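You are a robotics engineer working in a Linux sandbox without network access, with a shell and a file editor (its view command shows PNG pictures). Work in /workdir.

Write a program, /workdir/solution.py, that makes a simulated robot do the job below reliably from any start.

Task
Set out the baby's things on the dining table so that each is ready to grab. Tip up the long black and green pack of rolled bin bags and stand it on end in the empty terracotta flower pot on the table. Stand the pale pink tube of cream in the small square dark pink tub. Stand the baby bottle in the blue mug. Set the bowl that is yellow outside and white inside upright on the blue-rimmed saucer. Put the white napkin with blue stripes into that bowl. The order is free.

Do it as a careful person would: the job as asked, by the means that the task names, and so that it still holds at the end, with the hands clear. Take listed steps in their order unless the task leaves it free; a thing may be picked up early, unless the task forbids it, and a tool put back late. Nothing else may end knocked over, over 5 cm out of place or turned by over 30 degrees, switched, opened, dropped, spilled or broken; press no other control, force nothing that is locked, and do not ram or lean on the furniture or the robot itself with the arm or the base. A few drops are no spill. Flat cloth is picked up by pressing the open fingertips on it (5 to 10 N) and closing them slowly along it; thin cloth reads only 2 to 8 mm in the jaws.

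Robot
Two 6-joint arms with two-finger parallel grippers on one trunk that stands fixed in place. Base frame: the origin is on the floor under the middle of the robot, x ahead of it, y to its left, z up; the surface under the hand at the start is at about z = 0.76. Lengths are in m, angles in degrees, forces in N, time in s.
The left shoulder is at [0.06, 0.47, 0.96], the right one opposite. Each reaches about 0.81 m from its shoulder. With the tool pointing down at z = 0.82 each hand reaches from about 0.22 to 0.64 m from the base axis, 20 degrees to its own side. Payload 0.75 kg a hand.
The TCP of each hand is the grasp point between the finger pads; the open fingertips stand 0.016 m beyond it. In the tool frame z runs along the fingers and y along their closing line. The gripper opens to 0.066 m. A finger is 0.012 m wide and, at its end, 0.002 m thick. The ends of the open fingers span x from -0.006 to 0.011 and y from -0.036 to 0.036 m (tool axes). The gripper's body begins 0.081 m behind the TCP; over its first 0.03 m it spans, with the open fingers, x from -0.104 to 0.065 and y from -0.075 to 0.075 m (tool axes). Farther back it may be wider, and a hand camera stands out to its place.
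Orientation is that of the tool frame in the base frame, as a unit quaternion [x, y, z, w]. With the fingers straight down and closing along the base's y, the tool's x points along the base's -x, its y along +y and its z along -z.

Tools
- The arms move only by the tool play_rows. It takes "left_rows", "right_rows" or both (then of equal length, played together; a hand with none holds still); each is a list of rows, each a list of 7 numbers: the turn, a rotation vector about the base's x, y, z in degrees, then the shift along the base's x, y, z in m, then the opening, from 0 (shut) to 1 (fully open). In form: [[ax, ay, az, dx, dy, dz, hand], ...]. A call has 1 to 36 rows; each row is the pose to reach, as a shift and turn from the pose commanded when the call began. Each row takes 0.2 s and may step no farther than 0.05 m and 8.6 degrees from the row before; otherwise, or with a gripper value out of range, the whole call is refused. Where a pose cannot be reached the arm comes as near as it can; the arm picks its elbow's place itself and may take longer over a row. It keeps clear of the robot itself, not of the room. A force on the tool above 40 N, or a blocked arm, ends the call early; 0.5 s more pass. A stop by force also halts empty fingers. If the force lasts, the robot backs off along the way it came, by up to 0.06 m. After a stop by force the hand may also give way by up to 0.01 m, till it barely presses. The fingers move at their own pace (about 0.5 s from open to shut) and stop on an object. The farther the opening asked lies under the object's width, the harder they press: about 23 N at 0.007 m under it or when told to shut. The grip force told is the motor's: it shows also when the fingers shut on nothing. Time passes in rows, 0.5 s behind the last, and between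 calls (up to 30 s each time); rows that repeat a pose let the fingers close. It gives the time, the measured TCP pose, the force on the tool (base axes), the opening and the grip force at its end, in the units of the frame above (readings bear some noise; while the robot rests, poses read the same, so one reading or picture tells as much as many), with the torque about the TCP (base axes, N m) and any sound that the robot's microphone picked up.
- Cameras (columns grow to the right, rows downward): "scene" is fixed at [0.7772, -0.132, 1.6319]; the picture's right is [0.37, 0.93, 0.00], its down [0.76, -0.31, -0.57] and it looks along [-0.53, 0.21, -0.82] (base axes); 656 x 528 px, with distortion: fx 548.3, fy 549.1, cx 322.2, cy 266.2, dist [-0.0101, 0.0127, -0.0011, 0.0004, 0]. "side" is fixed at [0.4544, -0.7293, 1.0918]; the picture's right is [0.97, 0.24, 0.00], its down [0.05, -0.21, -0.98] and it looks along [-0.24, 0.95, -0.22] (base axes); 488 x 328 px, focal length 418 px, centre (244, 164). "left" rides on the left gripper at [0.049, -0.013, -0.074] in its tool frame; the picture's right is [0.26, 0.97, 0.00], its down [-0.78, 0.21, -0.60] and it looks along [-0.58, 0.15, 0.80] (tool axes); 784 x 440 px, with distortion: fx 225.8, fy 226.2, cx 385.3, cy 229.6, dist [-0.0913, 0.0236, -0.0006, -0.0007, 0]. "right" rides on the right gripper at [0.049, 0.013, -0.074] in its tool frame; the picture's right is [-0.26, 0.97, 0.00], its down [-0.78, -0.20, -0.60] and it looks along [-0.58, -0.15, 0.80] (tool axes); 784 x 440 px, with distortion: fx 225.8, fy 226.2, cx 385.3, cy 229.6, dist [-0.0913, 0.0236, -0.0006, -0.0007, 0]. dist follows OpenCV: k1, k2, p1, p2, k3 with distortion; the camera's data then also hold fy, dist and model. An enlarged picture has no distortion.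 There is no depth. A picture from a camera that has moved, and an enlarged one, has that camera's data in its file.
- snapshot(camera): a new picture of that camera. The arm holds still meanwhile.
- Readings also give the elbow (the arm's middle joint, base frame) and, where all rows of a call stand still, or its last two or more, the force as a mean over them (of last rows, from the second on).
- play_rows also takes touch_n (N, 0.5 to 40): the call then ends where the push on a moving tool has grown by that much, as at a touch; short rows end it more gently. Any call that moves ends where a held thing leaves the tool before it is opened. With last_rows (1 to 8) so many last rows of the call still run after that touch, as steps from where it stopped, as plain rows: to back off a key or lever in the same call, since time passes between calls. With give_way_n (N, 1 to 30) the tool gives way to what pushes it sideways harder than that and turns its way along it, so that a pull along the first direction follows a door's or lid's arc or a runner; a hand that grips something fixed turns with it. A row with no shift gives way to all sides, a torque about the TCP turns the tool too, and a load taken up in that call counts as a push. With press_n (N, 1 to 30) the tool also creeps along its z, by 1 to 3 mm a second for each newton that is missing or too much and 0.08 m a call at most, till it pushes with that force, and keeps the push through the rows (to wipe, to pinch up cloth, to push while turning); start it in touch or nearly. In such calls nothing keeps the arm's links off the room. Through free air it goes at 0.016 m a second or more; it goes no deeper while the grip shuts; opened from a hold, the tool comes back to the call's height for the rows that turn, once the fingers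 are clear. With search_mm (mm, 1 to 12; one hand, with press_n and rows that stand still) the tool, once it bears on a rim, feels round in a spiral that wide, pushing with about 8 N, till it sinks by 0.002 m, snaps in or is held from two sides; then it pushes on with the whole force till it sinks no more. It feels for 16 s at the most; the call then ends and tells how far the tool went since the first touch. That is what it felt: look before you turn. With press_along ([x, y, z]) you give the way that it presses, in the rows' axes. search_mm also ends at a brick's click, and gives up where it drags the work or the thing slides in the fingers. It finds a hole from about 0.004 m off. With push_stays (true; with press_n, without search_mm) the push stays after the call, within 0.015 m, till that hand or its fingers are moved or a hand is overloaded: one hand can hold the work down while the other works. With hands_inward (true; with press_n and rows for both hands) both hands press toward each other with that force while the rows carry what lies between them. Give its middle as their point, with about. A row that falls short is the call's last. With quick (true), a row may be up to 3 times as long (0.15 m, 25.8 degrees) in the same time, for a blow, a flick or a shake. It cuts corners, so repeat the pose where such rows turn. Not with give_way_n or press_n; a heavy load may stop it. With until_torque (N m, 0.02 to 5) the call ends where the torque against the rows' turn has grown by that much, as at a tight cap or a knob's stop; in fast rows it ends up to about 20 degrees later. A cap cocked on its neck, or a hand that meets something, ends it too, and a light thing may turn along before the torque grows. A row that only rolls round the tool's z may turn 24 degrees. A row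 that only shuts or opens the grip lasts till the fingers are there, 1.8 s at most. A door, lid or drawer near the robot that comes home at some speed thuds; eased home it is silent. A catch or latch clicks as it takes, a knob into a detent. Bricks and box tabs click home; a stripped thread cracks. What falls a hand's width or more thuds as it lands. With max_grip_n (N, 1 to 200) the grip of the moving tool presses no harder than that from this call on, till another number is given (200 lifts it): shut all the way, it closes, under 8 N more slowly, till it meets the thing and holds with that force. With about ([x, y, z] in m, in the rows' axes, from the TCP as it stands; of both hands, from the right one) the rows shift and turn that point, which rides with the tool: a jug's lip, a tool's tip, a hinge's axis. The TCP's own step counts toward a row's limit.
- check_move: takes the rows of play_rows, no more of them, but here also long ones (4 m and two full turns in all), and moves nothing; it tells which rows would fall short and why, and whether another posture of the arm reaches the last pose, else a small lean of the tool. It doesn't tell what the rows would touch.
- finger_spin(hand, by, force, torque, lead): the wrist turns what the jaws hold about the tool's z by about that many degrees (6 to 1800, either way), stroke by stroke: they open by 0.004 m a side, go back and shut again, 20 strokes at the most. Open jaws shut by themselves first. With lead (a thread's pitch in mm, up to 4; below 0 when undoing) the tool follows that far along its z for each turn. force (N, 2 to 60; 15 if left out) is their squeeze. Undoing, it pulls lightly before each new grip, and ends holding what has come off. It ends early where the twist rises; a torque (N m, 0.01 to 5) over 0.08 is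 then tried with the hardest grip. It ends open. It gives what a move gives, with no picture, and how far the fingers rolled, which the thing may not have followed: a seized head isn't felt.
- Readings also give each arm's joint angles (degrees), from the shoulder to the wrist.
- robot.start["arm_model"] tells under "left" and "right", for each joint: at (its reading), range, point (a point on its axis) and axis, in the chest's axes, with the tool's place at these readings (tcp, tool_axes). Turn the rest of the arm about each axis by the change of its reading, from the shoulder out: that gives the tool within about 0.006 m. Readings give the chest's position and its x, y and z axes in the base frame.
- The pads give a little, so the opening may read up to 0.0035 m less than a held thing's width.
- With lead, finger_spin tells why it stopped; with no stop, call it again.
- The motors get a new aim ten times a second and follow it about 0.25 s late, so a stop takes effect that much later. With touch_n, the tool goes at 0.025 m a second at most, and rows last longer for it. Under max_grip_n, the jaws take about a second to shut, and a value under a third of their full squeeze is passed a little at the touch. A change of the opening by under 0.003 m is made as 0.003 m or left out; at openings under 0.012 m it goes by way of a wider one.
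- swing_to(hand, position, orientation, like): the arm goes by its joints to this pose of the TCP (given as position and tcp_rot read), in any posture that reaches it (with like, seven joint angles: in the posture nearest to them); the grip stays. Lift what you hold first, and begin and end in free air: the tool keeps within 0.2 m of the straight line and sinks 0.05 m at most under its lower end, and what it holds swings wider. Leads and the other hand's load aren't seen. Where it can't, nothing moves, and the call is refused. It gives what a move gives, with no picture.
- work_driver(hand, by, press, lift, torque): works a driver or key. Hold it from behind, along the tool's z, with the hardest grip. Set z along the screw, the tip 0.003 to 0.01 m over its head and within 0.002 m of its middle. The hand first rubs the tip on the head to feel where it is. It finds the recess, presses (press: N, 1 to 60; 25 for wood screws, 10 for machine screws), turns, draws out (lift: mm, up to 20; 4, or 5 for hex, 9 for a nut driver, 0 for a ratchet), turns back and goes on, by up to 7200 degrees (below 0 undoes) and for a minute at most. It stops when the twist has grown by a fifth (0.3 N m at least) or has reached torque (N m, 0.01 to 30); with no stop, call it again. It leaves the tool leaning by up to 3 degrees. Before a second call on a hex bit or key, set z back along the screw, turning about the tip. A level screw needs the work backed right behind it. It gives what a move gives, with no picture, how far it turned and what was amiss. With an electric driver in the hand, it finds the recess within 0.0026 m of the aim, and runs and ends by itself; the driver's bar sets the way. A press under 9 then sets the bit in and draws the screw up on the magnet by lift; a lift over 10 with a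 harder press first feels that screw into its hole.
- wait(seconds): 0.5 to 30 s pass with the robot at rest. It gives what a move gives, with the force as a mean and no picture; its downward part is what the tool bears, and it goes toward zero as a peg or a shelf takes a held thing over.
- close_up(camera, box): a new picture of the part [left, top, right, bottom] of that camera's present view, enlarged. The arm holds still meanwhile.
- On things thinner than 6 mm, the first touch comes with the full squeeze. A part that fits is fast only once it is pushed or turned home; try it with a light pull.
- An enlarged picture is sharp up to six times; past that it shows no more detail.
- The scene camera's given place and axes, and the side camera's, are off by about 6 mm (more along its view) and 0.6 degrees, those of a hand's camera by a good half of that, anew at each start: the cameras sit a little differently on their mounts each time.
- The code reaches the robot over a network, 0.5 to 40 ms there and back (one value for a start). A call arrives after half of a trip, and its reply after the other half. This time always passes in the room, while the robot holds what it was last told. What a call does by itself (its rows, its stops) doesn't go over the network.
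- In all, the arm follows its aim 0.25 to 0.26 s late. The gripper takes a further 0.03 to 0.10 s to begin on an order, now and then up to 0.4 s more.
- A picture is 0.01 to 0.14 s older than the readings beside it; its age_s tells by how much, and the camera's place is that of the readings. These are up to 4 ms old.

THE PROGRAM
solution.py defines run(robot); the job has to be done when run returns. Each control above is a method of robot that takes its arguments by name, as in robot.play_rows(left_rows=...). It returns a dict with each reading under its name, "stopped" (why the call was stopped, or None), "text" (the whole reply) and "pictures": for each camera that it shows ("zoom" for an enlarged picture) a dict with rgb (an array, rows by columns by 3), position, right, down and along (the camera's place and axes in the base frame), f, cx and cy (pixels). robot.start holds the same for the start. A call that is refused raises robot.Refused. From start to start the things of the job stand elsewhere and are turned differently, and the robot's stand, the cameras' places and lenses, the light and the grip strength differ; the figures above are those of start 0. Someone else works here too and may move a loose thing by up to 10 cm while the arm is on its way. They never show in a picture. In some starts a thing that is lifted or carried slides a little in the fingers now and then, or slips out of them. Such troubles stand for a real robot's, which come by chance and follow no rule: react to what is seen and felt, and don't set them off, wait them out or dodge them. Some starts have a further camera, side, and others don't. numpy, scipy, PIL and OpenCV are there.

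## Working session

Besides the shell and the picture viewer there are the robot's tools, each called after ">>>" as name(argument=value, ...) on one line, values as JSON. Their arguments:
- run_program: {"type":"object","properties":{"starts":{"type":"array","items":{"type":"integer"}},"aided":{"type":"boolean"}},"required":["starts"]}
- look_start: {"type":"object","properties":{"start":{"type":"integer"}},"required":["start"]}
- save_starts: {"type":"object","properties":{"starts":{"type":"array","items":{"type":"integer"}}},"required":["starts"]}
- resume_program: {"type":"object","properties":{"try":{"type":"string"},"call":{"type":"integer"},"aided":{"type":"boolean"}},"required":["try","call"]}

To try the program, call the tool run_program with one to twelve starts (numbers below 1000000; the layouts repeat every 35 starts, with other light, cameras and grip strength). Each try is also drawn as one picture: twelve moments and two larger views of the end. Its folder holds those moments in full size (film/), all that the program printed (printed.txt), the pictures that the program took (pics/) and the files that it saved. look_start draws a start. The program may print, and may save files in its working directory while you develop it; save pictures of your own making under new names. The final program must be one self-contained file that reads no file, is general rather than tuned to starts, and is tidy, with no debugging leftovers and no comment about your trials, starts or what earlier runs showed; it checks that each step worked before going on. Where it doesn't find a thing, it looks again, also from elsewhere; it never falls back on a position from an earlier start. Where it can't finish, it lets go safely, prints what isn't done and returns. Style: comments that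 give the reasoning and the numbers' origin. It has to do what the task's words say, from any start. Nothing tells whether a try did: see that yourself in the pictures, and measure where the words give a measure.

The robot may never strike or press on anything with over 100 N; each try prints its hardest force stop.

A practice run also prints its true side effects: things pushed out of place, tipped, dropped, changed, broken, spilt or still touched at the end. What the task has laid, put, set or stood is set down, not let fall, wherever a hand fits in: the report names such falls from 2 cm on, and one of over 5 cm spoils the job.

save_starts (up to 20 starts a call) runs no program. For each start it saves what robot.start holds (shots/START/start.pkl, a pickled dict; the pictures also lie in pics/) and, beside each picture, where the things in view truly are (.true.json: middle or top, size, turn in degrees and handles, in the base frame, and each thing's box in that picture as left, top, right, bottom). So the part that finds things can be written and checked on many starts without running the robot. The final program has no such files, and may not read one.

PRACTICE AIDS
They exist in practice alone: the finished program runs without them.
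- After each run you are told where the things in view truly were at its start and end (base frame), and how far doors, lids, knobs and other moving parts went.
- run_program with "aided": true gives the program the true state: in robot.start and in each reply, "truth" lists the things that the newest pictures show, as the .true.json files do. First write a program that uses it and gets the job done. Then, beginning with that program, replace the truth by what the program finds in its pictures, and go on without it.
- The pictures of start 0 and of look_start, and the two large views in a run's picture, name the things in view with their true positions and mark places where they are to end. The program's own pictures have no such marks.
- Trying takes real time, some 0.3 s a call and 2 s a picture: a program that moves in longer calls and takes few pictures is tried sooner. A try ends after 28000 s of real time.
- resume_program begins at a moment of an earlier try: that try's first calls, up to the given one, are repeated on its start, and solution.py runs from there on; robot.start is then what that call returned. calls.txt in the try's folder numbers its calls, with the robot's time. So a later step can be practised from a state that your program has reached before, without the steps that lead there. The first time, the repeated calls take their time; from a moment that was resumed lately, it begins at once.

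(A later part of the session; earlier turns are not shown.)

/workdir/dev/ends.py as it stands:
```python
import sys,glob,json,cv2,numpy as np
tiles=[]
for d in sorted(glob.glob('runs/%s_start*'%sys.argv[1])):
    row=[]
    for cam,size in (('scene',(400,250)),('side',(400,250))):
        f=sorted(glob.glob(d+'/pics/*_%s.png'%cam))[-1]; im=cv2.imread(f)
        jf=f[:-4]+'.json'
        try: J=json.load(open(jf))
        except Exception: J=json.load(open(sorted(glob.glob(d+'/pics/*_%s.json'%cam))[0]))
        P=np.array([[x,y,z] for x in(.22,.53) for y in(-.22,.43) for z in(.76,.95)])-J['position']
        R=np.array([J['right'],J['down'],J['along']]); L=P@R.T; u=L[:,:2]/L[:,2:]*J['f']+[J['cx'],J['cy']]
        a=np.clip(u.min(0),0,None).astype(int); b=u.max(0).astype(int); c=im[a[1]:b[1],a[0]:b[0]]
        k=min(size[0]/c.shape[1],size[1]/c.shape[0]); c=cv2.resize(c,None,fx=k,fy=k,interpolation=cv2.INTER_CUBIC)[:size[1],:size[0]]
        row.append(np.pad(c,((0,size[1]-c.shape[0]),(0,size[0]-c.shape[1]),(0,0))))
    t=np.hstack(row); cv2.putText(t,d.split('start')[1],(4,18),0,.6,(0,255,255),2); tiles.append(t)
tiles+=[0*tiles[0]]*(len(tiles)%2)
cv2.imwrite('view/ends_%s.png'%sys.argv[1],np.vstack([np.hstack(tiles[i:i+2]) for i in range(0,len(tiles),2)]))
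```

>>> run_program(starts=[117,118,119,120,121,122,123,124,125,126,127,128])

```text
start 117: the program ran to its end; ended at 282 s after 201 calls; force stops 0; side effects: none; picture: runs/035_start117/film.png
truly, at the start (base frame, m): roll of bin bags middle [0.279, 0.16, 0.786], turned -90.0 degrees; flower pot top [0.401, 0.15, 0.767], turned -4.0 degrees; hand cream tube middle [0.296, -0.04, 0.815], turned -24.0 degrees; pink caddy top [0.424, 0.025, 0.764], turned -83.0 degrees; baby bottle middle [0.287, -0.15, 0.842], turned -61.0 degrees; tea mug top [0.418, -0.142, 0.765], turned 154.0 degrees; breakfast bowl middle [0.591, 0.056, 0.793], turned -99.0 degrees; saucer middle [0.316, 0.385, 0.769], turned 4.0 degrees; napkin middle [0.481, 0.421, 0.762], its own corners [[0.397, 0.47, 0.76], [0.397, 0.47, 0.761], [0.396, 0.469, 0.761], [0.397, 0.47, 0.761]], 28% lying open; flower pot middle [0.401, 0.15, 0.814], turned -4.0 degrees; tea mug middle [0.405, -0.136, 0.805], turned 154.0 degrees; sponge caddy middle [0.424, 0.025, 0.792], turned -83.0 degrees
truly, at the end (base frame, m): roll of bin bags middle [0.413, 0.169, 0.861], turned -124.0 degrees; flower pot top [0.401, 0.15, 0.767], turned -4.0 degrees; hand cream tube middle [0.425, 0.026, 0.819], turned 27.0 degrees; pink caddy top [0.424, 0.025, 0.764], turned -83.0 degrees; baby bottle middle [0.418, -0.141, 0.854], turned -81.0 degrees; tea mug top [0.418, -0.142, 0.765], turned 154.0 degrees; breakfast bowl middle [0.318, 0.382, 0.8], turned 105.0 degrees; saucer middle [0.316, 0.385, 0.769], turned 4.0 degrees; napkin middle [0.315, 0.391, 0.788], its own corners [[0.331, 0.42, 0.788], [0.332, 0.419, 0.788], [0.322, 0.42, 0.786], [0.287, 0.421, 0.798]], 10% lying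 open; charm magnet middle [0.27, 0.694, 1.023], turned 0.0 degrees; flower pot middle [0.401, 0.15, 0.814], turned -4.0 degrees; charm magnet middle [0.325, 0.694, 1.042], turned 0.0 degrees; tea mug middle [0.405, -0.136, 0.805], turned 154.0 degrees; tissue middle [0.425, 0.545, 0.837], its own corners [[0.336, 0.588, 0.828], [0.346, 0.481, 0.837], [0.515, 0.503, 0.828], [0.505, 0.608, 0.836]], 84% lying open; charm magnet middle [0.39, 0.694, 1.023], turned 0.0 degrees; tissue box middle [0.425, 0.545, 0.794], turned -90.0 degrees
All five things are set out.

start 118: the program ran to its end; ended at 342 s after 227 calls; force stops 0; side effects: none; picture: runs/035_start118/film.png
truly, at the start (base frame, m): roll of bin bags middle [0.294, 0.086, 0.786], turned 85.0 degrees; flower pot top [0.42, 0.11, 0.767], turned -90.0 degrees; hand cream tube middle [0.31, -0.091, 0.815], turned -114.0 degrees; baby bottle middle [0.323, -0.178, 0.842], turned -40.0 degrees; tea mug top [0.457, -0.166, 0.765], turned 139.0 degrees; breakfast bowl middle [0.596, 0.063, 0.793], turned 173.0 degrees; saucer middle [0.32, 0.3, 0.769], turned -90.0 degrees; napkin middle [0.481, 0.371, 0.762], its own corners [[0.397, 0.42, 0.76], [0.397, 0.42, 0.761], [0.396, 0.419, 0.761], [0.397, 0.42, 0.761]], 28% lying open; flower pot middle [0.42, 0.11, 0.814], turned -90.0 degrees; tea mug middle [0.446, -0.157, 0.805], turned 139.0 degrees; sponge caddy middle [0.461, -0.02, 0.792], turned 99.0 degrees; tissue middle [0.425, 0.495, 0.837], its own corners [[0.336, 0.538, 0.828], [0.346, 0.431, 0.837], [0.514, 0.453, 0.828], [0.504, 0.558, 0.836]], 84% lying open; tissue box middle [0.425, 0.495, 0.794], turned -90.0 degrees; pompom toy middle [0.634, 0.391, 0.79];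 charm magnet middle [0.39, 0.644, 1.023], turned 0.0 degrees; charm magnet middle [0.47, 0.644, 1.017], turned 0.0 degrees
truly, at the end (base frame, m): roll of bin bags middle [0.428, 0.089, 0.861], turned 107.0 degrees; hand cream tube middle [0.463, -0.018, 0.819], turned 19.0 degrees; baby bottle middle [0.457, -0.166, 0.854], turned -50.0 degrees; tea mug top [0.457, -0.166, 0.765], turned 139.0 degrees; breakfast bowl middle [0.323, 0.299, 0.8], turned 48.0 degrees; saucer middle [0.32, 0.3, 0.769], turned -90.0 degrees; napkin middle [0.324, 0.308, 0.792], its own corners [[0.328, 0.348, 0.797], [0.339, 0.343, 0.796], [0.353, 0.351, 0.837], [0.365, 0.341, 0.832]], 11% lying open; charm magnet middle [0.27, 0.644, 1.023], turned 0.0 degrees; charm magnet middle [0.325, 0.644, 1.042], turned 0.0 degrees; tissue middle [0.425, 0.495, 0.837], its own corners [[0.336, 0.538, 0.828], [0.346, 0.431, 0.837], [0.514, 0.453, 0.828], [0.504, 0.558, 0.836]], 84% lying open; charm magnet middle [0.39, 0.644, 1.023], turned 0.0 degrees; tea towel middle [0.288, 0.706, 1.124], its own corners [[0.189, 0.643, 1.121], [0.196, 0.643, 1.123], [0.194, 0.645, 1.123], [0.193, 0.656, 1.126]], 27% lying open; tissue box middle [0.425, 0.495, 0.794], turned -90.0 degrees; flower pot middle [0.42, 0.11, 0.814], turned -90.0 degrees; tea mug middle [0.446, -0.157, 0.805], turned 139.0 degrees; charm magnet middle [0.47, 0.644, 1.017], turned 0.0 degrees
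Trouble: the napkin is not in the fingers
All five things are set out.

start 119: the program ran to its end; ended at 332 s after 229 calls; force stops 0; side effects: none; picture: runs/035_start119/film.png
truly, at the start (base frame, m): roll of bin bags middle [0.233, 0.123, 0.786], turned -101.0 degrees; flower pot top [0.452, 0.233, 0.767], turned 23.0 degrees; hand cream tube middle [0.266, -0.035, 0.815], turned -92.0 degrees; pink caddy top [0.365, 0.008, 0.764], turned 74.0 degrees; baby bottle middle [0.285, -0.142, 0.842], turned 101.0 degrees; breakfast bowl middle [0.527, 0.052, 0.793], turned -109.0 degrees; saucer middle [0.27, 0.35, 0.769], turned -90.0 degrees; napkin middle [0.431, 0.421, 0.762], its own corners [[0.347, 0.47, 0.76], [0.347, 0.47, 0.761], [0.346, 0.469, 0.761], [0.347, 0.47, 0.761]], 28% lying open; sponge caddy middle [0.365, 0.008, 0.792], turned 74.0 degrees; tea mug middle [0.395, -0.129, 0.805], turned 105.0 degrees; flower pot middle [0.452, 0.233, 0.814], turned 23.0 degrees; tissue middle [0.375, 0.545, 0.837], its own corners [[0.286, 0.588, 0.828], [0.296, 0.481, 0.837], [0.465, 0.503, 0.828], [0.455, 0.608, 0.836]], 84% lying open; tissue box middle [0.375, 0.545, 0.794], turned -90.0 degrees; pompom toy middle [0.584, 0.441, 0.79]; charm magnet middle [0.34, 0.694, 1.023], turned 0.0 degrees; charm magnet middle [0.275, 0.694, 1.042], turned 0.0 degrees
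truly, at the end (base frame, m): roll of bin bags middle [0.473, 0.24, 0.861], turned -161.0 degrees; hand cream tube middle [0.365, 0.01, 0.819], turned -117.0 degrees; pink caddy top [0.365, 0.008, 0.764], turned 74.0 degrees; baby bottle middle [0.399, -0.141, 0.854], turned 92.0 degrees; tea mug top [0.399, -0.143, 0.765], turned 105.0 degrees; breakfast bowl middle [0.269, 0.348, 0.8], turned -12.0 degrees; saucer middle [0.27, 0.35, 0.769], turned -90.0 degrees; napkin middle [0.264, 0.359, 0.791], its own corners [[0.299, 0.361, 0.779], [0.293, 0.389, 0.796], [0.294, 0.39, 0.796], [0.293, 0.402, 0.833]], 12% lying open; charm magnet middle [0.22, 0.694, 1.023], turned 0.0 degrees; tissue middle [0.375, 0.545, 0.837], its own corners [[0.286, 0.588, 0.828], [0.296, 0.481, 0.837], [0.465, 0.503, 0.828], [0.455, 0.608, 0.836]], 84% lying open; charm magnet middle [0.275, 0.694, 1.042], turned 0.0 degrees; flower pot middle [0.452, 0.233, 0.814], turned 23.0 degrees; tea mug middle [0.396, -0.129, 0.805], turned 105.0 degrees; tissue box middle [0.375, 0.545, 0.794], turned -90.0 degrees; charm magnet middle [0.34, 0.694, 1.023], turned 0.0 degrees
Trouble: stopped in row 6 (left hand): the held thing left the tool; the commanded pose is now the measured one
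All five things are set out.

start 120: the program ran to its end; ended at 319 s after 227 calls; force stops 0; side effects: none; picture: runs/035_start120/film.png
truly, at the start (base frame, m): roll of bin bags middle [0.238, 0.146, 0.786], turned -99.0 degrees; flower pot top [0.471, 0.209, 0.767], turned 118.0 degrees; hand cream tube middle [0.245, 0.006, 0.815], turned -4.0 degrees; pink caddy top [0.398, 0.037, 0.764], turned -3.0 degrees; baby bottle middle [0.266, -0.099, 0.842], turned -14.0 degrees; tea mug top [0.402, -0.089, 0.765], turned -81.0 degrees; breakfast bowl middle [0.55, 0.038, 0.793], turned 93.0 degrees; saucer middle [0.27, 0.35, 0.769], turned -90.0 degrees; napkin middle [0.431, 0.421, 0.762], its own corners [[0.347, 0.47, 0.76], [0.347, 0.47, 0.761], [0.346, 0.469, 0.761], [0.347, 0.47, 0.761]], 28% lying open; tea mug middle [0.404, -0.103, 0.805], turned -81.0 degrees; sponge caddy middle [0.398, 0.037, 0.792], turned -3.0 degrees; flower pot middle [0.471, 0.209, 0.814], turned 118.0 degrees; tissue middle [0.375, 0.545, 0.837], its own corners [[0.286, 0.588, 0.828], [0.296, 0.481, 0.837], [0.465, 0.503, 0.828], [0.455, 0.608, 0.836]], 84% lying open; tissue box middle [0.375, 0.545, 0.794], turned -90.0 degrees; pompom toy middle [0.584, 0.441, 0.79]
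truly, at the end (base frame, m): roll of bin bags middle [0.453, 0.199, 0.856], turned 28.0 degrees; flower pot top [0.471, 0.209, 0.767], turned 118.0 degrees; hand cream tube middle [0.398, 0.037, 0.819], turned -3.0 degrees; baby bottle middle [0.406, -0.083, 0.854], turned -20.0 degrees; tea mug top [0.401, -0.088, 0.765], turned -82.0 degrees; breakfast bowl middle [0.27, 0.35, 0.8], turned -158.0 degrees; saucer middle [0.27, 0.35, 0.769], turned -90.0 degrees; napkin middle [0.27, 0.348, 0.788], its own corners [[0.289, 0.381, 0.784], [0.275, 0.383, 0.783], [0.295, 0.392, 0.797], [0.273, 0.402, 0.803]], 11% lying open; charm magnet middle [0.22, 0.694, 1.023], turned 0.0 degrees; tissue middle [0.375, 0.545, 0.837], its own corners [[0.286, 0.588, 0.828], [0.296, 0.481, 0.837], [0.465, 0.503, 0.828], [0.455, 0.608, 0.836]], 84% lying open; charm magnet middle [0.275, 0.694, 1.042], turned 0.0 degrees; flower pot middle [0.471, 0.209, 0.814], turned 118.0 degrees; tissue box middle [0.375, 0.545, 0.794], turned -90.0 degrees; charm magnet middle [0.34, 0.694, 1.023], turned 0.0 degrees; tea mug middle [0.403, -0.103, 0.805], turned -82.0 degrees
Trouble: stopped in row 13 (left hand): the held thing left the tool; the commanded pose is now the measured one
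All five things are set out.

start 121: the program ran to its end; ended at 326 s after 224 calls; force stops 2, the hardest at 40 N; side effects: none; picture: runs/035_start121/film.png
truly, at the start (base frame, m): roll of bin bags middle [0.349, 0.106, 0.786], turned 128.0 degrees; hand cream tube middle [0.355, -0.13, 0.815], turned -87.0 degrees; pink caddy top [0.388, -0.053, 0.764], turned 87.0 degrees; baby bottle middle [0.292, -0.084, 0.842], turned -110.0 degrees; tea mug top [0.42, -0.15, 0.765], turned -90.0 degrees; breakfast bowl middle [0.581, -0.054, 0.793], turned 119.0 degrees; saucer middle [0.323, 0.347, 0.769], turned -88.0 degrees; napkin middle [0.481, 0.371, 0.762], its own corners [[0.397, 0.42, 0.76], [0.397, 0.42, 0.761], [0.396, 0.419, 0.761], [0.397, 0.42, 0.761]], 28% lying open; tea mug middle [0.42, -0.164, 0.805], turned -90.0 degrees; sponge caddy middle [0.388, -0.053, 0.792], turned 87.0 degrees; flower pot middle [0.54, 0.133, 0.814], turned -161.0 degrees; tissue middle [0.425, 0.495, 0.837], its own corners [[0.336, 0.538, 0.828], [0.346, 0.431, 0.837], [0.514, 0.453, 0.828], [0.504, 0.558, 0.836]], 84% lying open; tissue box middle [0.425, 0.495, 0.794], turned -90.0 degrees
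truly, at the end (base frame, m): roll of bin bags middle [0.546, 0.156, 0.86], turned 65.0 degrees; flower pot top [0.54, 0.133, 0.767], turned -161.0 degrees; hand cream tube middle [0.389, -0.052, 0.819], turned -153.0 degrees; baby bottle middle [0.42, -0.149, 0.854], turned -117.0 degrees; tea mug top [0.42, -0.15, 0.765], turned -90.0 degrees; breakfast bowl middle [0.325, 0.347, 0.8], turned -53.0 degrees; saucer middle [0.323, 0.347, 0.769], turned -88.0 degrees; napkin middle [0.33, 0.348, 0.79], its own corners [[0.305, 0.369, 0.775], [0.318, 0.323, 0.774], [0.346, 0.324, 0.78], [0.285, 0.383, 0.829]], 11% lying open; charm magnet middle [0.27, 0.644, 1.023], turned 0.0 degrees; charm magnet middle [0.325, 0.644, 1.042], turned 0.0 degrees; tissue middle [0.425, 0.495, 0.837], its own corners [[0.336, 0.538, 0.828], [0.346, 0.431, 0.837], [0.514, 0.453, 0.828], [0.504, 0.558, 0.836]], 84% lying open; charm magnet middle [0.39, 0.644, 1.023], turned 0.0 degrees; tissue box middle [0.425, 0.495, 0.794], turned -90.0 degrees; tea mug middle [0.42, -0.164, 0.805], turned -90.0 degrees; charm magnet middle [0.47, 0.644, 1.017], turned 0.0 degrees
All five things are set out.

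start 122: the program ran to its end; ended at 321 s after 214 calls; force stops 0; side effects: none; picture: runs/035_start122/film.png
truly, at the start (base frame, m): roll of bin bags middle [0.229, 0.11, 0.786], turned -90.0 degrees; flower pot top [0.37, 0.11, 0.767], turned -90.0 degrees; hand cream tube middle [0.281, -0.105, 0.815], turned -17.0 degrees; pink caddy top [0.307, -0.036, 0.764], turned 91.0 degrees; baby bottle middle [0.254, -0.207, 0.842], turned 115.0 degrees; tea mug top [0.465, -0.123, 0.765], turned -65.0 degrees; breakfast bowl middle [0.511, 0.017, 0.793], turned -89.0 degrees; saucer middle [0.27, 0.3, 0.769], turned -90.0 degrees; napkin middle [0.431, 0.371, 0.762], its own corners [[0.347, 0.42, 0.76], [0.347, 0.42, 0.761], [0.346, 0.419, 0.761], [0.347, 0.42, 0.761]], 28% lying open; sponge caddy middle [0.307, -0.036, 0.792], turned 91.0 degrees; flower pot middle [0.37, 0.11, 0.814], turned -90.0 degrees; tea mug middle [0.471, -0.136, 0.805], turned -65.0 degrees; tissue middle [0.375, 0.495, 0.837], its own corners [[0.286, 0.538, 0.828], [0.296, 0.431, 0.837], [0.464, 0.453, 0.828], [0.455, 0.558, 0.836]], 84% lying open
truly, at the end (base frame, m): roll of bin bags middle [0.347, 0.104, 0.86], turned 13.0 degrees; flower pot top [0.37, 0.11, 0.767], turned -90.0 degrees; hand cream tube middle [0.308, -0.034, 0.819], turned 2.0 degrees; pink caddy top [0.307, -0.036, 0.764], turned 91.0 degrees; baby bottle middle [0.466, -0.12, 0.854], turned 94.0 degrees; tea mug top [0.465, -0.123, 0.765], turned -65.0 degrees; breakfast bowl middle [0.27, 0.301, 0.8], turned -136.0 degrees; saucer middle [0.27, 0.3, 0.769], turned -90.0 degrees; napkin middle [0.272, 0.303, 0.791], its own corners [[0.318, 0.31, 0.795], [0.263,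 0.316, 0.776], [0.297, 0.344, 0.832], [0.299, 0.344, 0.841]], 11% lying open; charm magnet middle [0.22, 0.644, 1.023], turned 0.0 degrees; charm magnet middle [0.275, 0.644, 1.042], turned 0.0 degrees; tissue middle [0.375, 0.495, 0.837], its own corners [[0.286, 0.538, 0.828], [0.296, 0.431, 0.837], [0.464, 0.453, 0.828], [0.455, 0.558, 0.836]], 84% lying open; charm magnet middle [0.34, 0.644, 1.023], turned 0.0 degrees; tissue box middle [0.375, 0.495, 0.794], turned -90.0 degrees; flower pot middle [0.37, 0.11, 0.814], turned -90.0 degrees; tea towel middle [0.238, 0.706, 1.124], its own corners [[0.139, 0.643, 1.121], [0.146, 0.643, 1.123], [0.144, 0.645, 1.123], [0.143, 0.656, 1.126]], 27% lying open
All five things are set out.

start 123: the program ran to its end; ended at 312 s after 223 calls; force stops 0; side effects: none; picture: runs/035_start123/film.png
truly, at the start (base frame, m): roll of bin bags middle [0.229, 0.11, 0.786], turned -90.0 degrees; flower pot top [0.348, 0.131, 0.767], turned -76.0 degrees; hand cream tube middle [0.317, -0.134, 0.815], turned 13.0 degrees; pink caddy top [0.371, -0.024, 0.764], turned 102.0 degrees; baby bottle middle [0.243, -0.116, 0.842], turned 106.0 degrees; tea mug top [0.507, -0.142, 0.765], turned 62.0 degrees; breakfast bowl middle [0.572, 0.136, 0.793], turned 90.0 degrees; saucer middle [0.253, 0.29, 0.769], turned -86.0 degrees; napkin middle [0.431, 0.371, 0.762], its own corners [[0.347, 0.42, 0.76], [0.347, 0.42, 0.761], [0.346, 0.419, 0.761], [0.347, 0.42, 0.761]], 28% lying open; sponge caddy middle [0.371, -0.024, 0.792], turned 102.0 degrees; flower pot middle [0.348, 0.131, 0.814], turned -76.0 degrees; tea mug middle [0.514, -0.129, 0.805], turned 62.0 degrees; tissue middle [0.375, 0.495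, 0.837], its own corners [[0.286, 0.538, 0.828], [0.296, 0.431, 0.837], [0.464, 0.453, 0.828], [0.454, 0.558, 0.836]], 84% lying open; tissue box middle [0.375, 0.495, 0.794], turned -90.0 degrees; pompom toy middle [0.584, 0.391, 0.79]; charm magnet middle [0.34, 0.644, 1.023], turned 0.0 degrees
truly, at the end (base frame, m): roll of bin bags middle [0.356, 0.11, 0.861], turned -74.0 degrees; hand cream tube middle [0.374, -0.02, 0.819], turned -83.0 degrees; pink caddy top [0.371, -0.024, 0.764], turned 102.0 degrees; baby bottle middle [0.508, -0.141, 0.854], turned 87.0 degrees; tea mug top [0.507, -0.142, 0.765], turned 62.0 degrees; breakfast bowl middle [0.252, 0.289, 0.8], turned 18.0 degrees; saucer middle [0.253, 0.29, 0.769], turned -86.0 degrees; napkin middle [0.256, 0.302, 0.791], its own corners [[0.274, 0.271, 0.775], [0.289, 0.284, 0.784], [0.281, 0.309, 0.783], [0.279, 0.321, 0.788]], 10% lying open; charm magnet middle [0.22, 0.644, 1.023], turned 0.0 degrees; charm magnet middle [0.275, 0.644, 1.042], turned 0.0 degrees; tissue middle [0.375, 0.495, 0.837], its own corners [[0.286, 0.538, 0.828], [0.296, 0.431, 0.837], [0.464, 0.453, 0.828], [0.454, 0.558, 0.836]], 84% lying open; flower pot middle [0.348, 0.131, 0.814], turned -76.0 degrees; charm magnet middle [0.34, 0.644, 1.023], turned 0.0 degrees; tissue box middle [0.375, 0.495, 0.794], turned -90.0 degrees; charm magnet middle [0.42, 0.644, 1.017], turned 0.0 degrees
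All five things are set out.

start 124: the program ran to its end; ended at 327 s after 222 calls; force stops 0; side effects: none; picture: runs/035_start124/film.png
truly, at the start (base frame, m): roll of bin bags middle [0.223, 0.094, 0.786], turned 87.0 degrees; flower pot top [0.376, 0.171, 0.767], turned -94.0 degrees; hand cream tube middle [0.304, -0.045, 0.815], turned 4.0 degrees; pink caddy top [0.359, 0.032, 0.764], turned -111.0 degrees; baby bottle middle [0.231, -0.136, 0.842], turned -30.0 degrees; tea mug top [0.422, -0.112, 0.765], turned 10.0 degrees; breakfast bowl middle [0.538, 0.138, 0.793], turned -107.0 degrees; saucer middle [0.257, 0.349, 0.769], turned 176.0 degrees; napkin middle [0.431, 0.421, 0.762], its own corners [[0.347, 0.47, 0.76], [0.347, 0.47, 0.761], [0.346, 0.469, 0.761], [0.347, 0.47, 0.761]], 28% lying open; flower pot middle [0.376, 0.171, 0.814], turned -94.0 degrees; tea mug middle [0.436, -0.11, 0.805], turned 10.0 degrees; sponge caddy middle [0.359, 0.032, 0.792], turned -111.0 degrees; tissue middle [0.375, 0.545, 0.837], its own corners [[0.286, 0.588, 0.828], [0.296, 0.481, 0.837], [0.465, 0.503, 0.828], [0.455, 0.608, 0.836]], 84% lying open; tissue box middle [0.375, 0.545, 0.794], turned -90.0 degrees; pompom toy middle [0.584, 0.441, 0.79]
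truly, at the end (base frame, m): roll of bin bags middle [0.389, 0.152, 0.861], turned 118.0 degrees; flower pot top [0.376, 0.171, 0.767], turned -94.0 degrees; hand cream tube middle [0.378, 0.027, 0.819], turned -19.0 degrees; pink caddy top [0.375, 0.029, 0.764], turned -120.0 degrees; baby bottle middle [0.423, -0.109, 0.854], turned -52.0 degrees; tea mug top [0.422, -0.112, 0.765], turned 10.0 degrees; breakfast bowl middle [0.261, 0.349, 0.8], turned 146.0 degrees; saucer middle [0.257, 0.349, 0.769], turned 176.0 degrees; napkin middle [0.263, 0.353, 0.791], its own corners [[0.294, 0.384, 0.796], [0.289, 0.395, 0.803], [0.287, 0.401, 0.824], [0.289, 0.402, 0.832]], 12% lying open; flower pot middle [0.376, 0.171, 0.814], turned -94.0 degrees; charm magnet middle [0.22, 0.694, 1.023], turned 0.0 degrees; tissue middle [0.375, 0.545, 0.837], its own corners [[0.286, 0.588, 0.828], [0.296, 0.481, 0.837], [0.465, 0.503, 0.828], [0.455, 0.608, 0.836]], 84% lying open; charm magnet middle [0.275, 0.694, 1.042], turned 0.0 degrees; tissue box middle [0.375, 0.545, 0.794], turned -90.0 degrees; charm magnet middle [0.34, 0.694, 1.023], turned 0.0 degrees; tea mug middle [0.436, -0.11, 0.805], turned 10.0 degrees
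All five things are set out.

start 125: the program ran to its end; ended at 354 s after 273 calls; force stops 0; side effects: none; picture: runs/035_start125/film.png
truly, at the start (base frame, m): roll of bin bags middle [0.251, 0.124, 0.786], turned -91.0 degrees; flower pot top [0.427, 0.22, 0.767], turned -174.0 degrees; hand cream tube middle [0.253, -0.049, 0.815], turned 67.0 degrees; pink caddy top [0.359, 0.031, 0.764], turned -12.0 degrees; baby bottle middle [0.303, -0.154, 0.842], turned -118.0 degrees; tea mug top [0.449, -0.097, 0.765], turned 8.0 degrees; breakfast bowl middle [0.548, 0.061, 0.793], turned 14.0 degrees; saucer middle [0.26, 0.34, 0.769], turned -102.0 degrees; napkin middle [0.431, 0.421, 0.762], its own corners [[0.347, 0.47, 0.76], [0.347, 0.47, 0.761], [0.346, 0.469, 0.761], [0.347, 0.47, 0.761]], 28% lying open; tea mug middle [0.463, -0.095, 0.805], turned 8.0 degrees; sponge caddy middle [0.359, 0.031, 0.792], turned -12.0 degrees; flower pot middle [0.427, 0.22, 0.814], turned -174.0 degrees; tissue middle [0.375, 0.545, 0.837], its own corners [[0.286, 0.588, 0.828], [0.296, 0.481, 0.837], [0.465, 0.503, 0.828], [0.455, 0.608, 0.836]], 84% lying open; tissue box middle [0.375, 0.545, 0.794], turned -90.0 degrees; charm magnet middle [0.275, 0.694, 1.042], turned 0.0 degrees; charm magnet middle [0.34, 0.694, 1.023], turned 0.0 degrees
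truly, at the end (base frame, m): roll of bin bags middle [0.409, 0.204, 0.86], turned 41.0 degrees; flower pot top [0.427, 0.219, 0.767], turned -176.0 degrees; hand cream tube middle [0.36, 0.032, 0.819], turned 90.0 degrees; baby bottle middle [0.45, -0.097, 0.854], turned -121.0 degrees; tea mug top [0.449, -0.097, 0.765], turned 8.0 degrees; breakfast bowl middle [0.251, 0.345, 0.8], turned -34.0 degrees; saucer middle [0.259, 0.342, 0.769], turned -100.0 degrees; napkin middle [0.248, 0.337, 0.791], its own corners [[0.267, 0.369, 0.774], [0.234, 0.365, 0.774], [0.26, 0.368, 0.774], [0.285, 0.36, 0.784]], 9% lying open; flower pot middle [0.427, 0.219, 0.814], turned -176.0 degrees; tissue middle [0.375, 0.545, 0.837], its own corners [[0.286, 0.588, 0.828], [0.296, 0.481, 0.837], [0.465, 0.503, 0.828], [0.455, 0.608, 0.836]], 84% lying open; charm magnet middle [0.22, 0.694, 1.023], turned 0.0 degrees; charm magnet middle [0.275, 0.694, 1.042], turned 0.0 degrees; tissue box middle [0.375, 0.545, 0.794], turned -90.0 degrees; charm magnet middle [0.34, 0.694, 1.023], turned 0.0 degrees; sponge caddy middle [0.359, 0.031, 0.792], turned -12.0 degrees; tea towel middle [0.238, 0.756, 1.124], its own corners [[0.139, 0.693, 1.121], [0.146, 0.693, 1.123], [0.144, 0.695, 1.123], [0.143, 0.706, 1.126]], 27% lying open
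All five things are set out.

start 126: the program ran to its end; ended at 377 s after 256 calls; force stops 0; side effects: none; picture: runs/035_start126/film.png
truly, at the start (base frame, m): roll of bin bags middle [0.229, 0.16, 0.786], turned -90.0 degrees; flower pot top [0.37, 0.197, 0.767], turned 80.0 degrees; hand cream tube middle [0.242, -0.003, 0.815], turned -162.0 degrees; pink caddy top [0.347, 0.052, 0.764], turned -32.0 degrees; baby bottle middle [0.282, -0.082, 0.842], turned -14.0 degrees; tea mug top [0.405, -0.111, 0.765], turned -82.0 degrees; breakfast bowl middle [0.538, 0.127, 0.793], turned 64.0 degrees; saucer middle [0.27, 0.35, 0.769], turned -90.0 degrees; napkin middle [0.431, 0.421, 0.762], its own corners [[0.347, 0.47, 0.76], [0.347, 0.47, 0.761], [0.346, 0.469, 0.761], [0.347, 0.47, 0.761]], 28% lying open; tea mug middle [0.407, -0.125, 0.805], turned -82.0 degrees; sponge caddy middle [0.347, 0.052, 0.792], turned -32.0 degrees; flower pot middle [0.37, 0.197, 0.814], turned 80.0 degrees; tissue middle [0.375, 0.545, 0.837], its own corners [[0.286, 0.588, 0.828], [0.296, 0.481, 0.837], [0.465, 0.503, 0.828], [0.455, 0.608, 0.836]], 84% lying open; tissue box middle [0.375, 0.545, 0.794], turned -90.0 degrees; pompom toy middle [0.584, 0.441, 0.79]; charm magnet middle [0.34, 0.694, 1.023], turned 0.0 degrees
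truly, at the end (base frame, m): roll of bin bags middle [0.383, 0.177, 0.861], turned -77.0 degrees; flower pot top [0.37, 0.197, 0.767], turned 81.0 degrees; hand cream tube middle [0.349, 0.048, 0.819], turned -143.0 degrees; pink caddy top [0.348, 0.051, 0.764], turned -32.0 degrees; baby bottle middle [0.406, -0.11, 0.854], turned -25.0 degrees; tea mug top [0.405, -0.111, 0.765], turned -82.0 degrees; breakfast bowl middle [0.271, 0.349, 0.8], turned -18.0 degrees; saucer middle [0.27, 0.35, 0.769], turned -90.0 degrees; napkin middle [0.269, 0.347, 0.793], its own corners [[0.303, 0.356, 0.774], [0.304, 0.383, 0.794], [0.297, 0.39, 0.827], [0.295, 0.399, 0.838]], 12% lying open; flower pot middle [0.37, 0.197, 0.814], turned 81.0 degrees; charm magnet middle [0.22, 0.694, 1.023], turned 0.0 degrees; tissue middle [0.375, 0.545, 0.837], its own corners [[0.286, 0.588, 0.828], [0.296, 0.481, 0.837], [0.465, 0.503, 0.828], [0.455, 0.608, 0.836]], 84% lying open; charm magnet middle [0.275, 0.694, 1.042], turned 0.0 degrees; tissue box middle [0.375, 0.545, 0.794], turned -90.0 degrees; charm magnet middle [0.34, 0.694, 1.023], turned 0.0 degrees; tea mug middle [0.407, -0.125, 0.805], turned -82.0 degrees
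Trouble: the napkin is not in the fingers
All five things are set out.

start 127: the program ran to its end; ended at 379 s after 250 calls; force stops 0; side effects: none; picture: runs/035_start127/film.png
truly, at the start (base frame, m): roll of bin bags middle [0.279, 0.11, 0.786], turned -90.0 degrees; flower pot top [0.453, 0.127, 0.767], turned 180.0 degrees; hand cream tube middle [0.33, -0.091, 0.815], turned 159.0 degrees; pink caddy top [0.368, -0.01, 0.764], turned -178.0 degrees; baby bottle middle [0.312, -0.16, 0.842], turned 156.0 degrees; tea mug top [0.457, -0.169, 0.765], turned 150.0 degrees; breakfast bowl middle [0.604, 0.065, 0.793], turned -6.0 degrees; saucer middle [0.32, 0.3, 0.769], turned -90.0 degrees; napkin middle [0.481, 0.371, 0.762], its own corners [[0.397, 0.42, 0.76], [0.397, 0.42, 0.761], [0.396, 0.419, 0.761], [0.397, 0.42, 0.761]], 28% lying open; flower pot middle [0.453, 0.127, 0.814], turned 180.0 degrees; sponge caddy middle [0.368, -0.01, 0.792], turned -178.0 degrees; tea mug middle [0.445, -0.162, 0.805], turned 150.0 degrees; tissue middle [0.425, 0.495, 0.837], its own corners [[0.336, 0.538, 0.828], [0.346, 0.431, 0.837], [0.514, 0.453, 0.828], [0.505, 0.558, 0.836]], 84% lying open; tissue box middle [0.425, 0.495, 0.794], turned -90.0 degrees; pompom toy middle [0.634, 0.391, 0.79]; charm magnet middle [0.325, 0.644, 1.042], turned 0.0 degrees
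truly, at the end (base frame, m): roll of bin bags middle [0.476, 0.131, 0.861], turned -166.0 degrees; flower pot top [0.453, 0.128, 0.767], turned 178.0 degrees; hand cream tube middle [0.372, -0.009, 0.819], turned -67.0 degrees; baby bottle middle [0.457, -0.169, 0.854], turned 151.0 degrees; tea mug top [0.457, -0.169, 0.765], turned 150.0 degrees; breakfast bowl middle [0.319, 0.3, 0.8], turned -108.0 degrees; saucer middle [0.32, 0.3, 0.769], turned -90.0 degrees; napkin middle [0.322, 0.297, 0.788], its own corners [[0.354, 0.317, 0.789], [0.347, 0.305, 0.774], [0.341, 0.35, 0.813], [0.327, 0.354, 0.816]], 11% lying open; charm magnet middle [0.27, 0.644, 1.023], turned 0.0 degrees; charm magnet middle [0.325, 0.644, 1.042], turned 0.0 degrees; tissue middle [0.425, 0.495, 0.837], its own corners [[0.336, 0.538, 0.828], [0.346, 0.431, 0.837], [0.514, 0.453, 0.828], [0.505, 0.558, 0.836]], 84% lying open; charm magnet middle [0.39, 0.644, 1.023], turned 0.0 degrees; tea towel middle [0.288, 0.706, 1.124], its own corners [[0.189, 0.643, 1.121], [0.196, 0.643, 1.123], [0.194, 0.645, 1.123], [0.193, 0.656, 1.126]], 27% lying open; tissue box middle [0.425, 0.495, 0.794], turned -90.0 degrees; tea mug middle [0.444, -0.162, 0.805], turned 150.0 degrees; flower pot middle [0.453, 0.128, 0.814], turned 178.0 degrees
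Trouble: the napkin is not in the fingers
All five things are set out.

start 128: the program ran to its end; ended at 375 s after 240 calls; force stops 0; side effects: none; picture: runs/035_start128/film.png
truly, at the start (base frame, m): roll of bin bags middle [0.296, 0.076, 0.786], turned 81.0 degrees; flower pot top [0.41, 0.104, 0.767], turned -92.0 degrees; hand cream tube middle [0.309, -0.064, 0.815], turned 164.0 degrees; pink caddy top [0.429, -0.056, 0.764], turned 70.0 degrees; baby bottle middle [0.283, -0.158, 0.842], turned 99.0 degrees; tea mug top [0.382, -0.182, 0.765], turned -29.0 degrees; breakfast bowl middle [0.593, 0.14, 0.793], turned -110.0 degrees; saucer middle [0.306, 0.285, 0.769], turned -83.0 degrees; napkin middle [0.481, 0.371, 0.762], its own corners [[0.397, 0.42, 0.76], [0.397, 0.42, 0.761], [0.396, 0.419, 0.761], [0.397, 0.42, 0.761]], 28% lying open; flower pot middle [0.41, 0.104, 0.814], turned -92.0 degrees; tea mug middle [0.395, -0.189, 0.805], turned -29.0 degrees; sponge caddy middle [0.429, -0.056, 0.792], turned 70.0 degrees; tissue middle [0.425, 0.495, 0.837], its own corners [[0.336, 0.538, 0.828], [0.346, 0.431, 0.837], [0.514, 0.453, 0.828], [0.504, 0.558, 0.836]], 84% lying open; tissue box middle [0.425, 0.495, 0.794], turned -90.0 degrees; charm magnet middle [0.325, 0.644, 1.042], turned 0.0 degrees; charm magnet middle [0.39, 0.644, 1.023], turned 0.0 degrees
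truly, at the end (base frame, m): roll of bin bags middle [0.39, 0.093, 0.86], turned 19.0 degrees; hand cream tube middle [0.43, -0.056, 0.819], turned 179.0 degrees; baby bottle middle [0.384, -0.182, 0.854], turned 81.0 degrees; tea mug top [0.382, -0.182, 0.765], turned -29.0 degrees; breakfast bowl middle [0.306, 0.285, 0.8], turned -156.0 degrees; saucer middle [0.306, 0.285, 0.769], turned -83.0 degrees; napkin middle [0.297, 0.29, 0.79], its own corners [[0.333, 0.246, 0.796], [0.319, 0.263, 0.774], [0.319, 0.322, 0.787], [0.318, 0.33, 0.795]], 13% lying open; charm magnet middle [0.27, 0.644, 1.023], turned 0.0 degrees; charm magnet middle [0.325, 0.644, 1.042], turned 0.0 degrees; tea mug middle [0.394, -0.189, 0.805], turned -29.0 degrees; tissue middle [0.425, 0.495, 0.837], its own corners [[0.336, 0.538, 0.828], [0.346, 0.431, 0.837], [0.514, 0.453, 0.828], [0.504, 0.558, 0.836]], 84% lying open; charm magnet middle [0.39, 0.644, 1.023], turned 0.0 degrees; flower pot middle [0.41, 0.103, 0.814], turned -93.0 degrees; tea towel middle [0.288, 0.706, 1.124], its own corners [[0.189, 0.643, 1.121], [0.196, 0.643, 1.123], [0.194, 0.645, 1.123], [0.193, 0.656, 1.126]], 27% lying open; tissue box middle [0.425, 0.495, 0.794], turned -90.0 degrees; charm magnet middle [0.47, 0.644, 1.017], turned 0.0 degrees
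Trouble: stopped in row 7 (right hand): the held thing left the tool; the commanded pose is now the measured one
All five things are set out.
```

```bash
cd /workdir && md5sum solution.py && wc -l solution.py && python3 dev/ends.py 035 && ls view/ends_035.png && ls runs | tail -15
```

```text
53beca7bd5f04b9e4e1911fd6f7679c1  solution.py
1640 solution.py
view/ends_035.png
034_start114
034_start115
034_start116
035_start117
035_start118
035_start119
035_start120
035_start121
035_start122
035_start123
035_start124
035_start125
035_start126
035_start127
035_start128
```

View /workdir/view/ends_035.png

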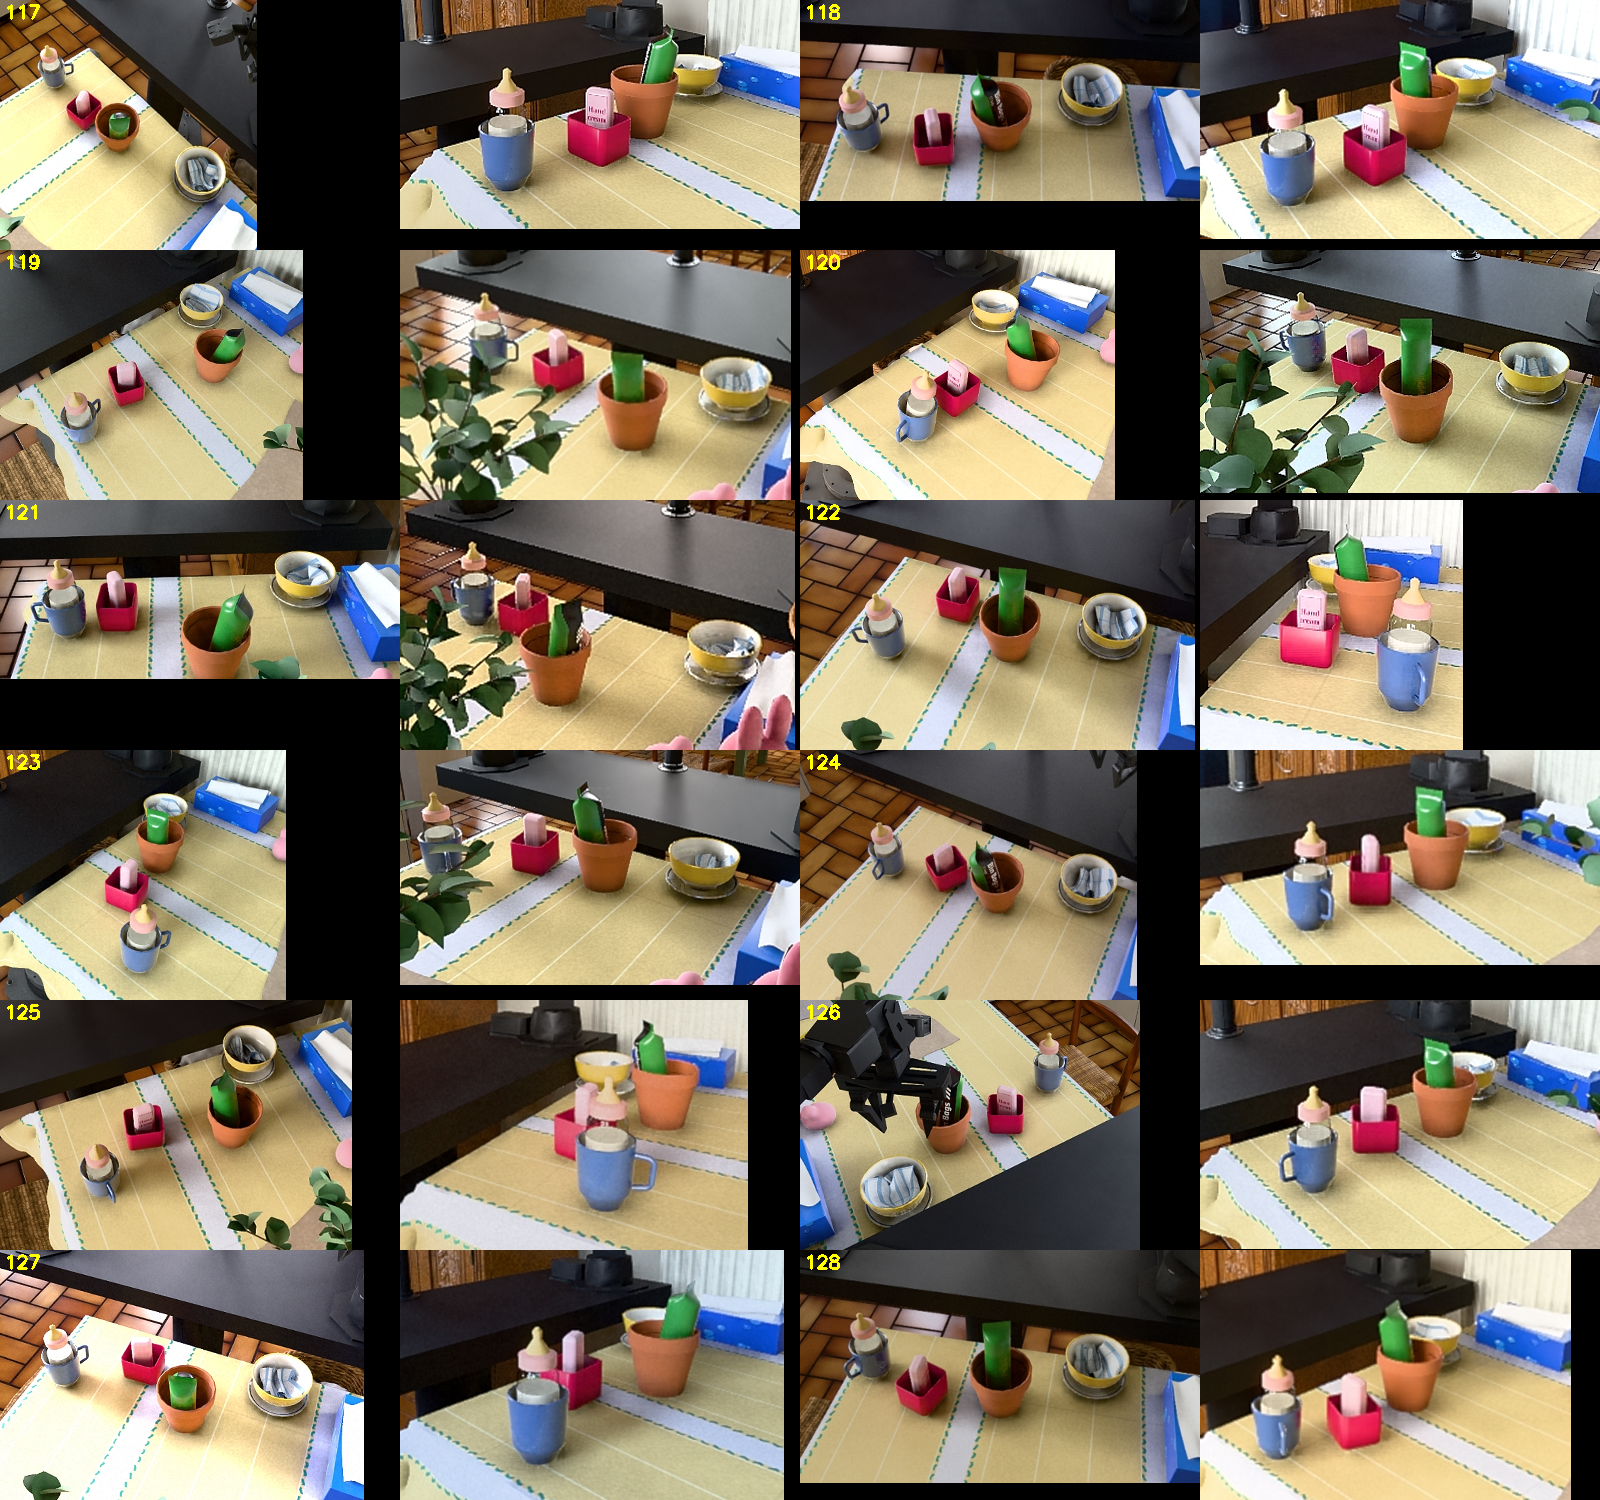

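```bash
cd /workdir && for s in 119 121 124 128; do echo == $s; ls runs/035_start$s; cat runs/035_start$s/printed.txt | tail -20; done; cat dev/ends.py
```

```text
== 119
calls.txt
film
film.png
pics
printed.txt
solution.py
Trouble: stopped in row 6 (left hand): the held thing left the tool; the commanded pose is now the measured one
All five things are set out.
== 121
calls.txt
film
film.png
pics
printed.txt
solution.py
All five things are set out.
== 124
calls.txt
film
film.png
pics
printed.txt
solution.py
All five things are set out.
== 128
calls.txt
film
film.png
pics
printed.txt
solution.py
Trouble: stopped in row 7 (right hand): the held thing left the tool; the commanded pose is now the measured one
All five things are set out.
import sys,glob,json,cv2,numpy as np
tiles=[]
for d in sorted(glob.glob('runs/%s_start*'%sys.argv[1])):
    row=[]
    for cam,size in (('scene',(400,250)),('side',(400,250))):
        f=sorted(glob.glob(d+'/pics/*_%s.png'%cam))[-1]; im=cv2.imread(f)
        jf=f[:-4]+'.json'
        try: J=json.load(open(jf))
        except Exception: J=json.load(open(sorted(glob.glob(d+'/pics/*_%s.json'%cam))[0]))
        P=np.array([[x,y,z] for x in(.22,.53) for y in(-.22,.43) for z in(.76,.95)])-J['position']
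        R=np.array([J['right'],J['down'],J['along']]); L=P@R.T; u=L[:,:2]/L[:,2:]*J['f']+[J['cx'],J['cy']]
        a=np.clip(u.min(0),0,None).astype(int); b=u.max(0).astype(int); c=im[a[1]:b[1],a[0]:b[0]]
        k=min(size[0]/c.shape[1],size[1]/c.shape[0]); c=cv2.resize(c,None,fx=k,fy=k,interpolation=cv2.INTER_CUBIC)[:size[1],:size[0]]
        row.append(np.pad(c,((0,size[1]-c.shape[0]),(0,size[0]-c.shape[1]),(0,0))))
    t=np.hstack(row); cv2.putText(t,d.split('start')[1],(4,18),0,.6,(0,255,255),2); tiles.append(t)
tiles+=[0*tiles[0]]*(len(tiles)%2)
cv2.imwrite('view/ends_%s.png'%sys.argv[1],np.vstack([np.hstack(tiles[i:i+2]) for i in range(0,len(tiles),2)]))
```

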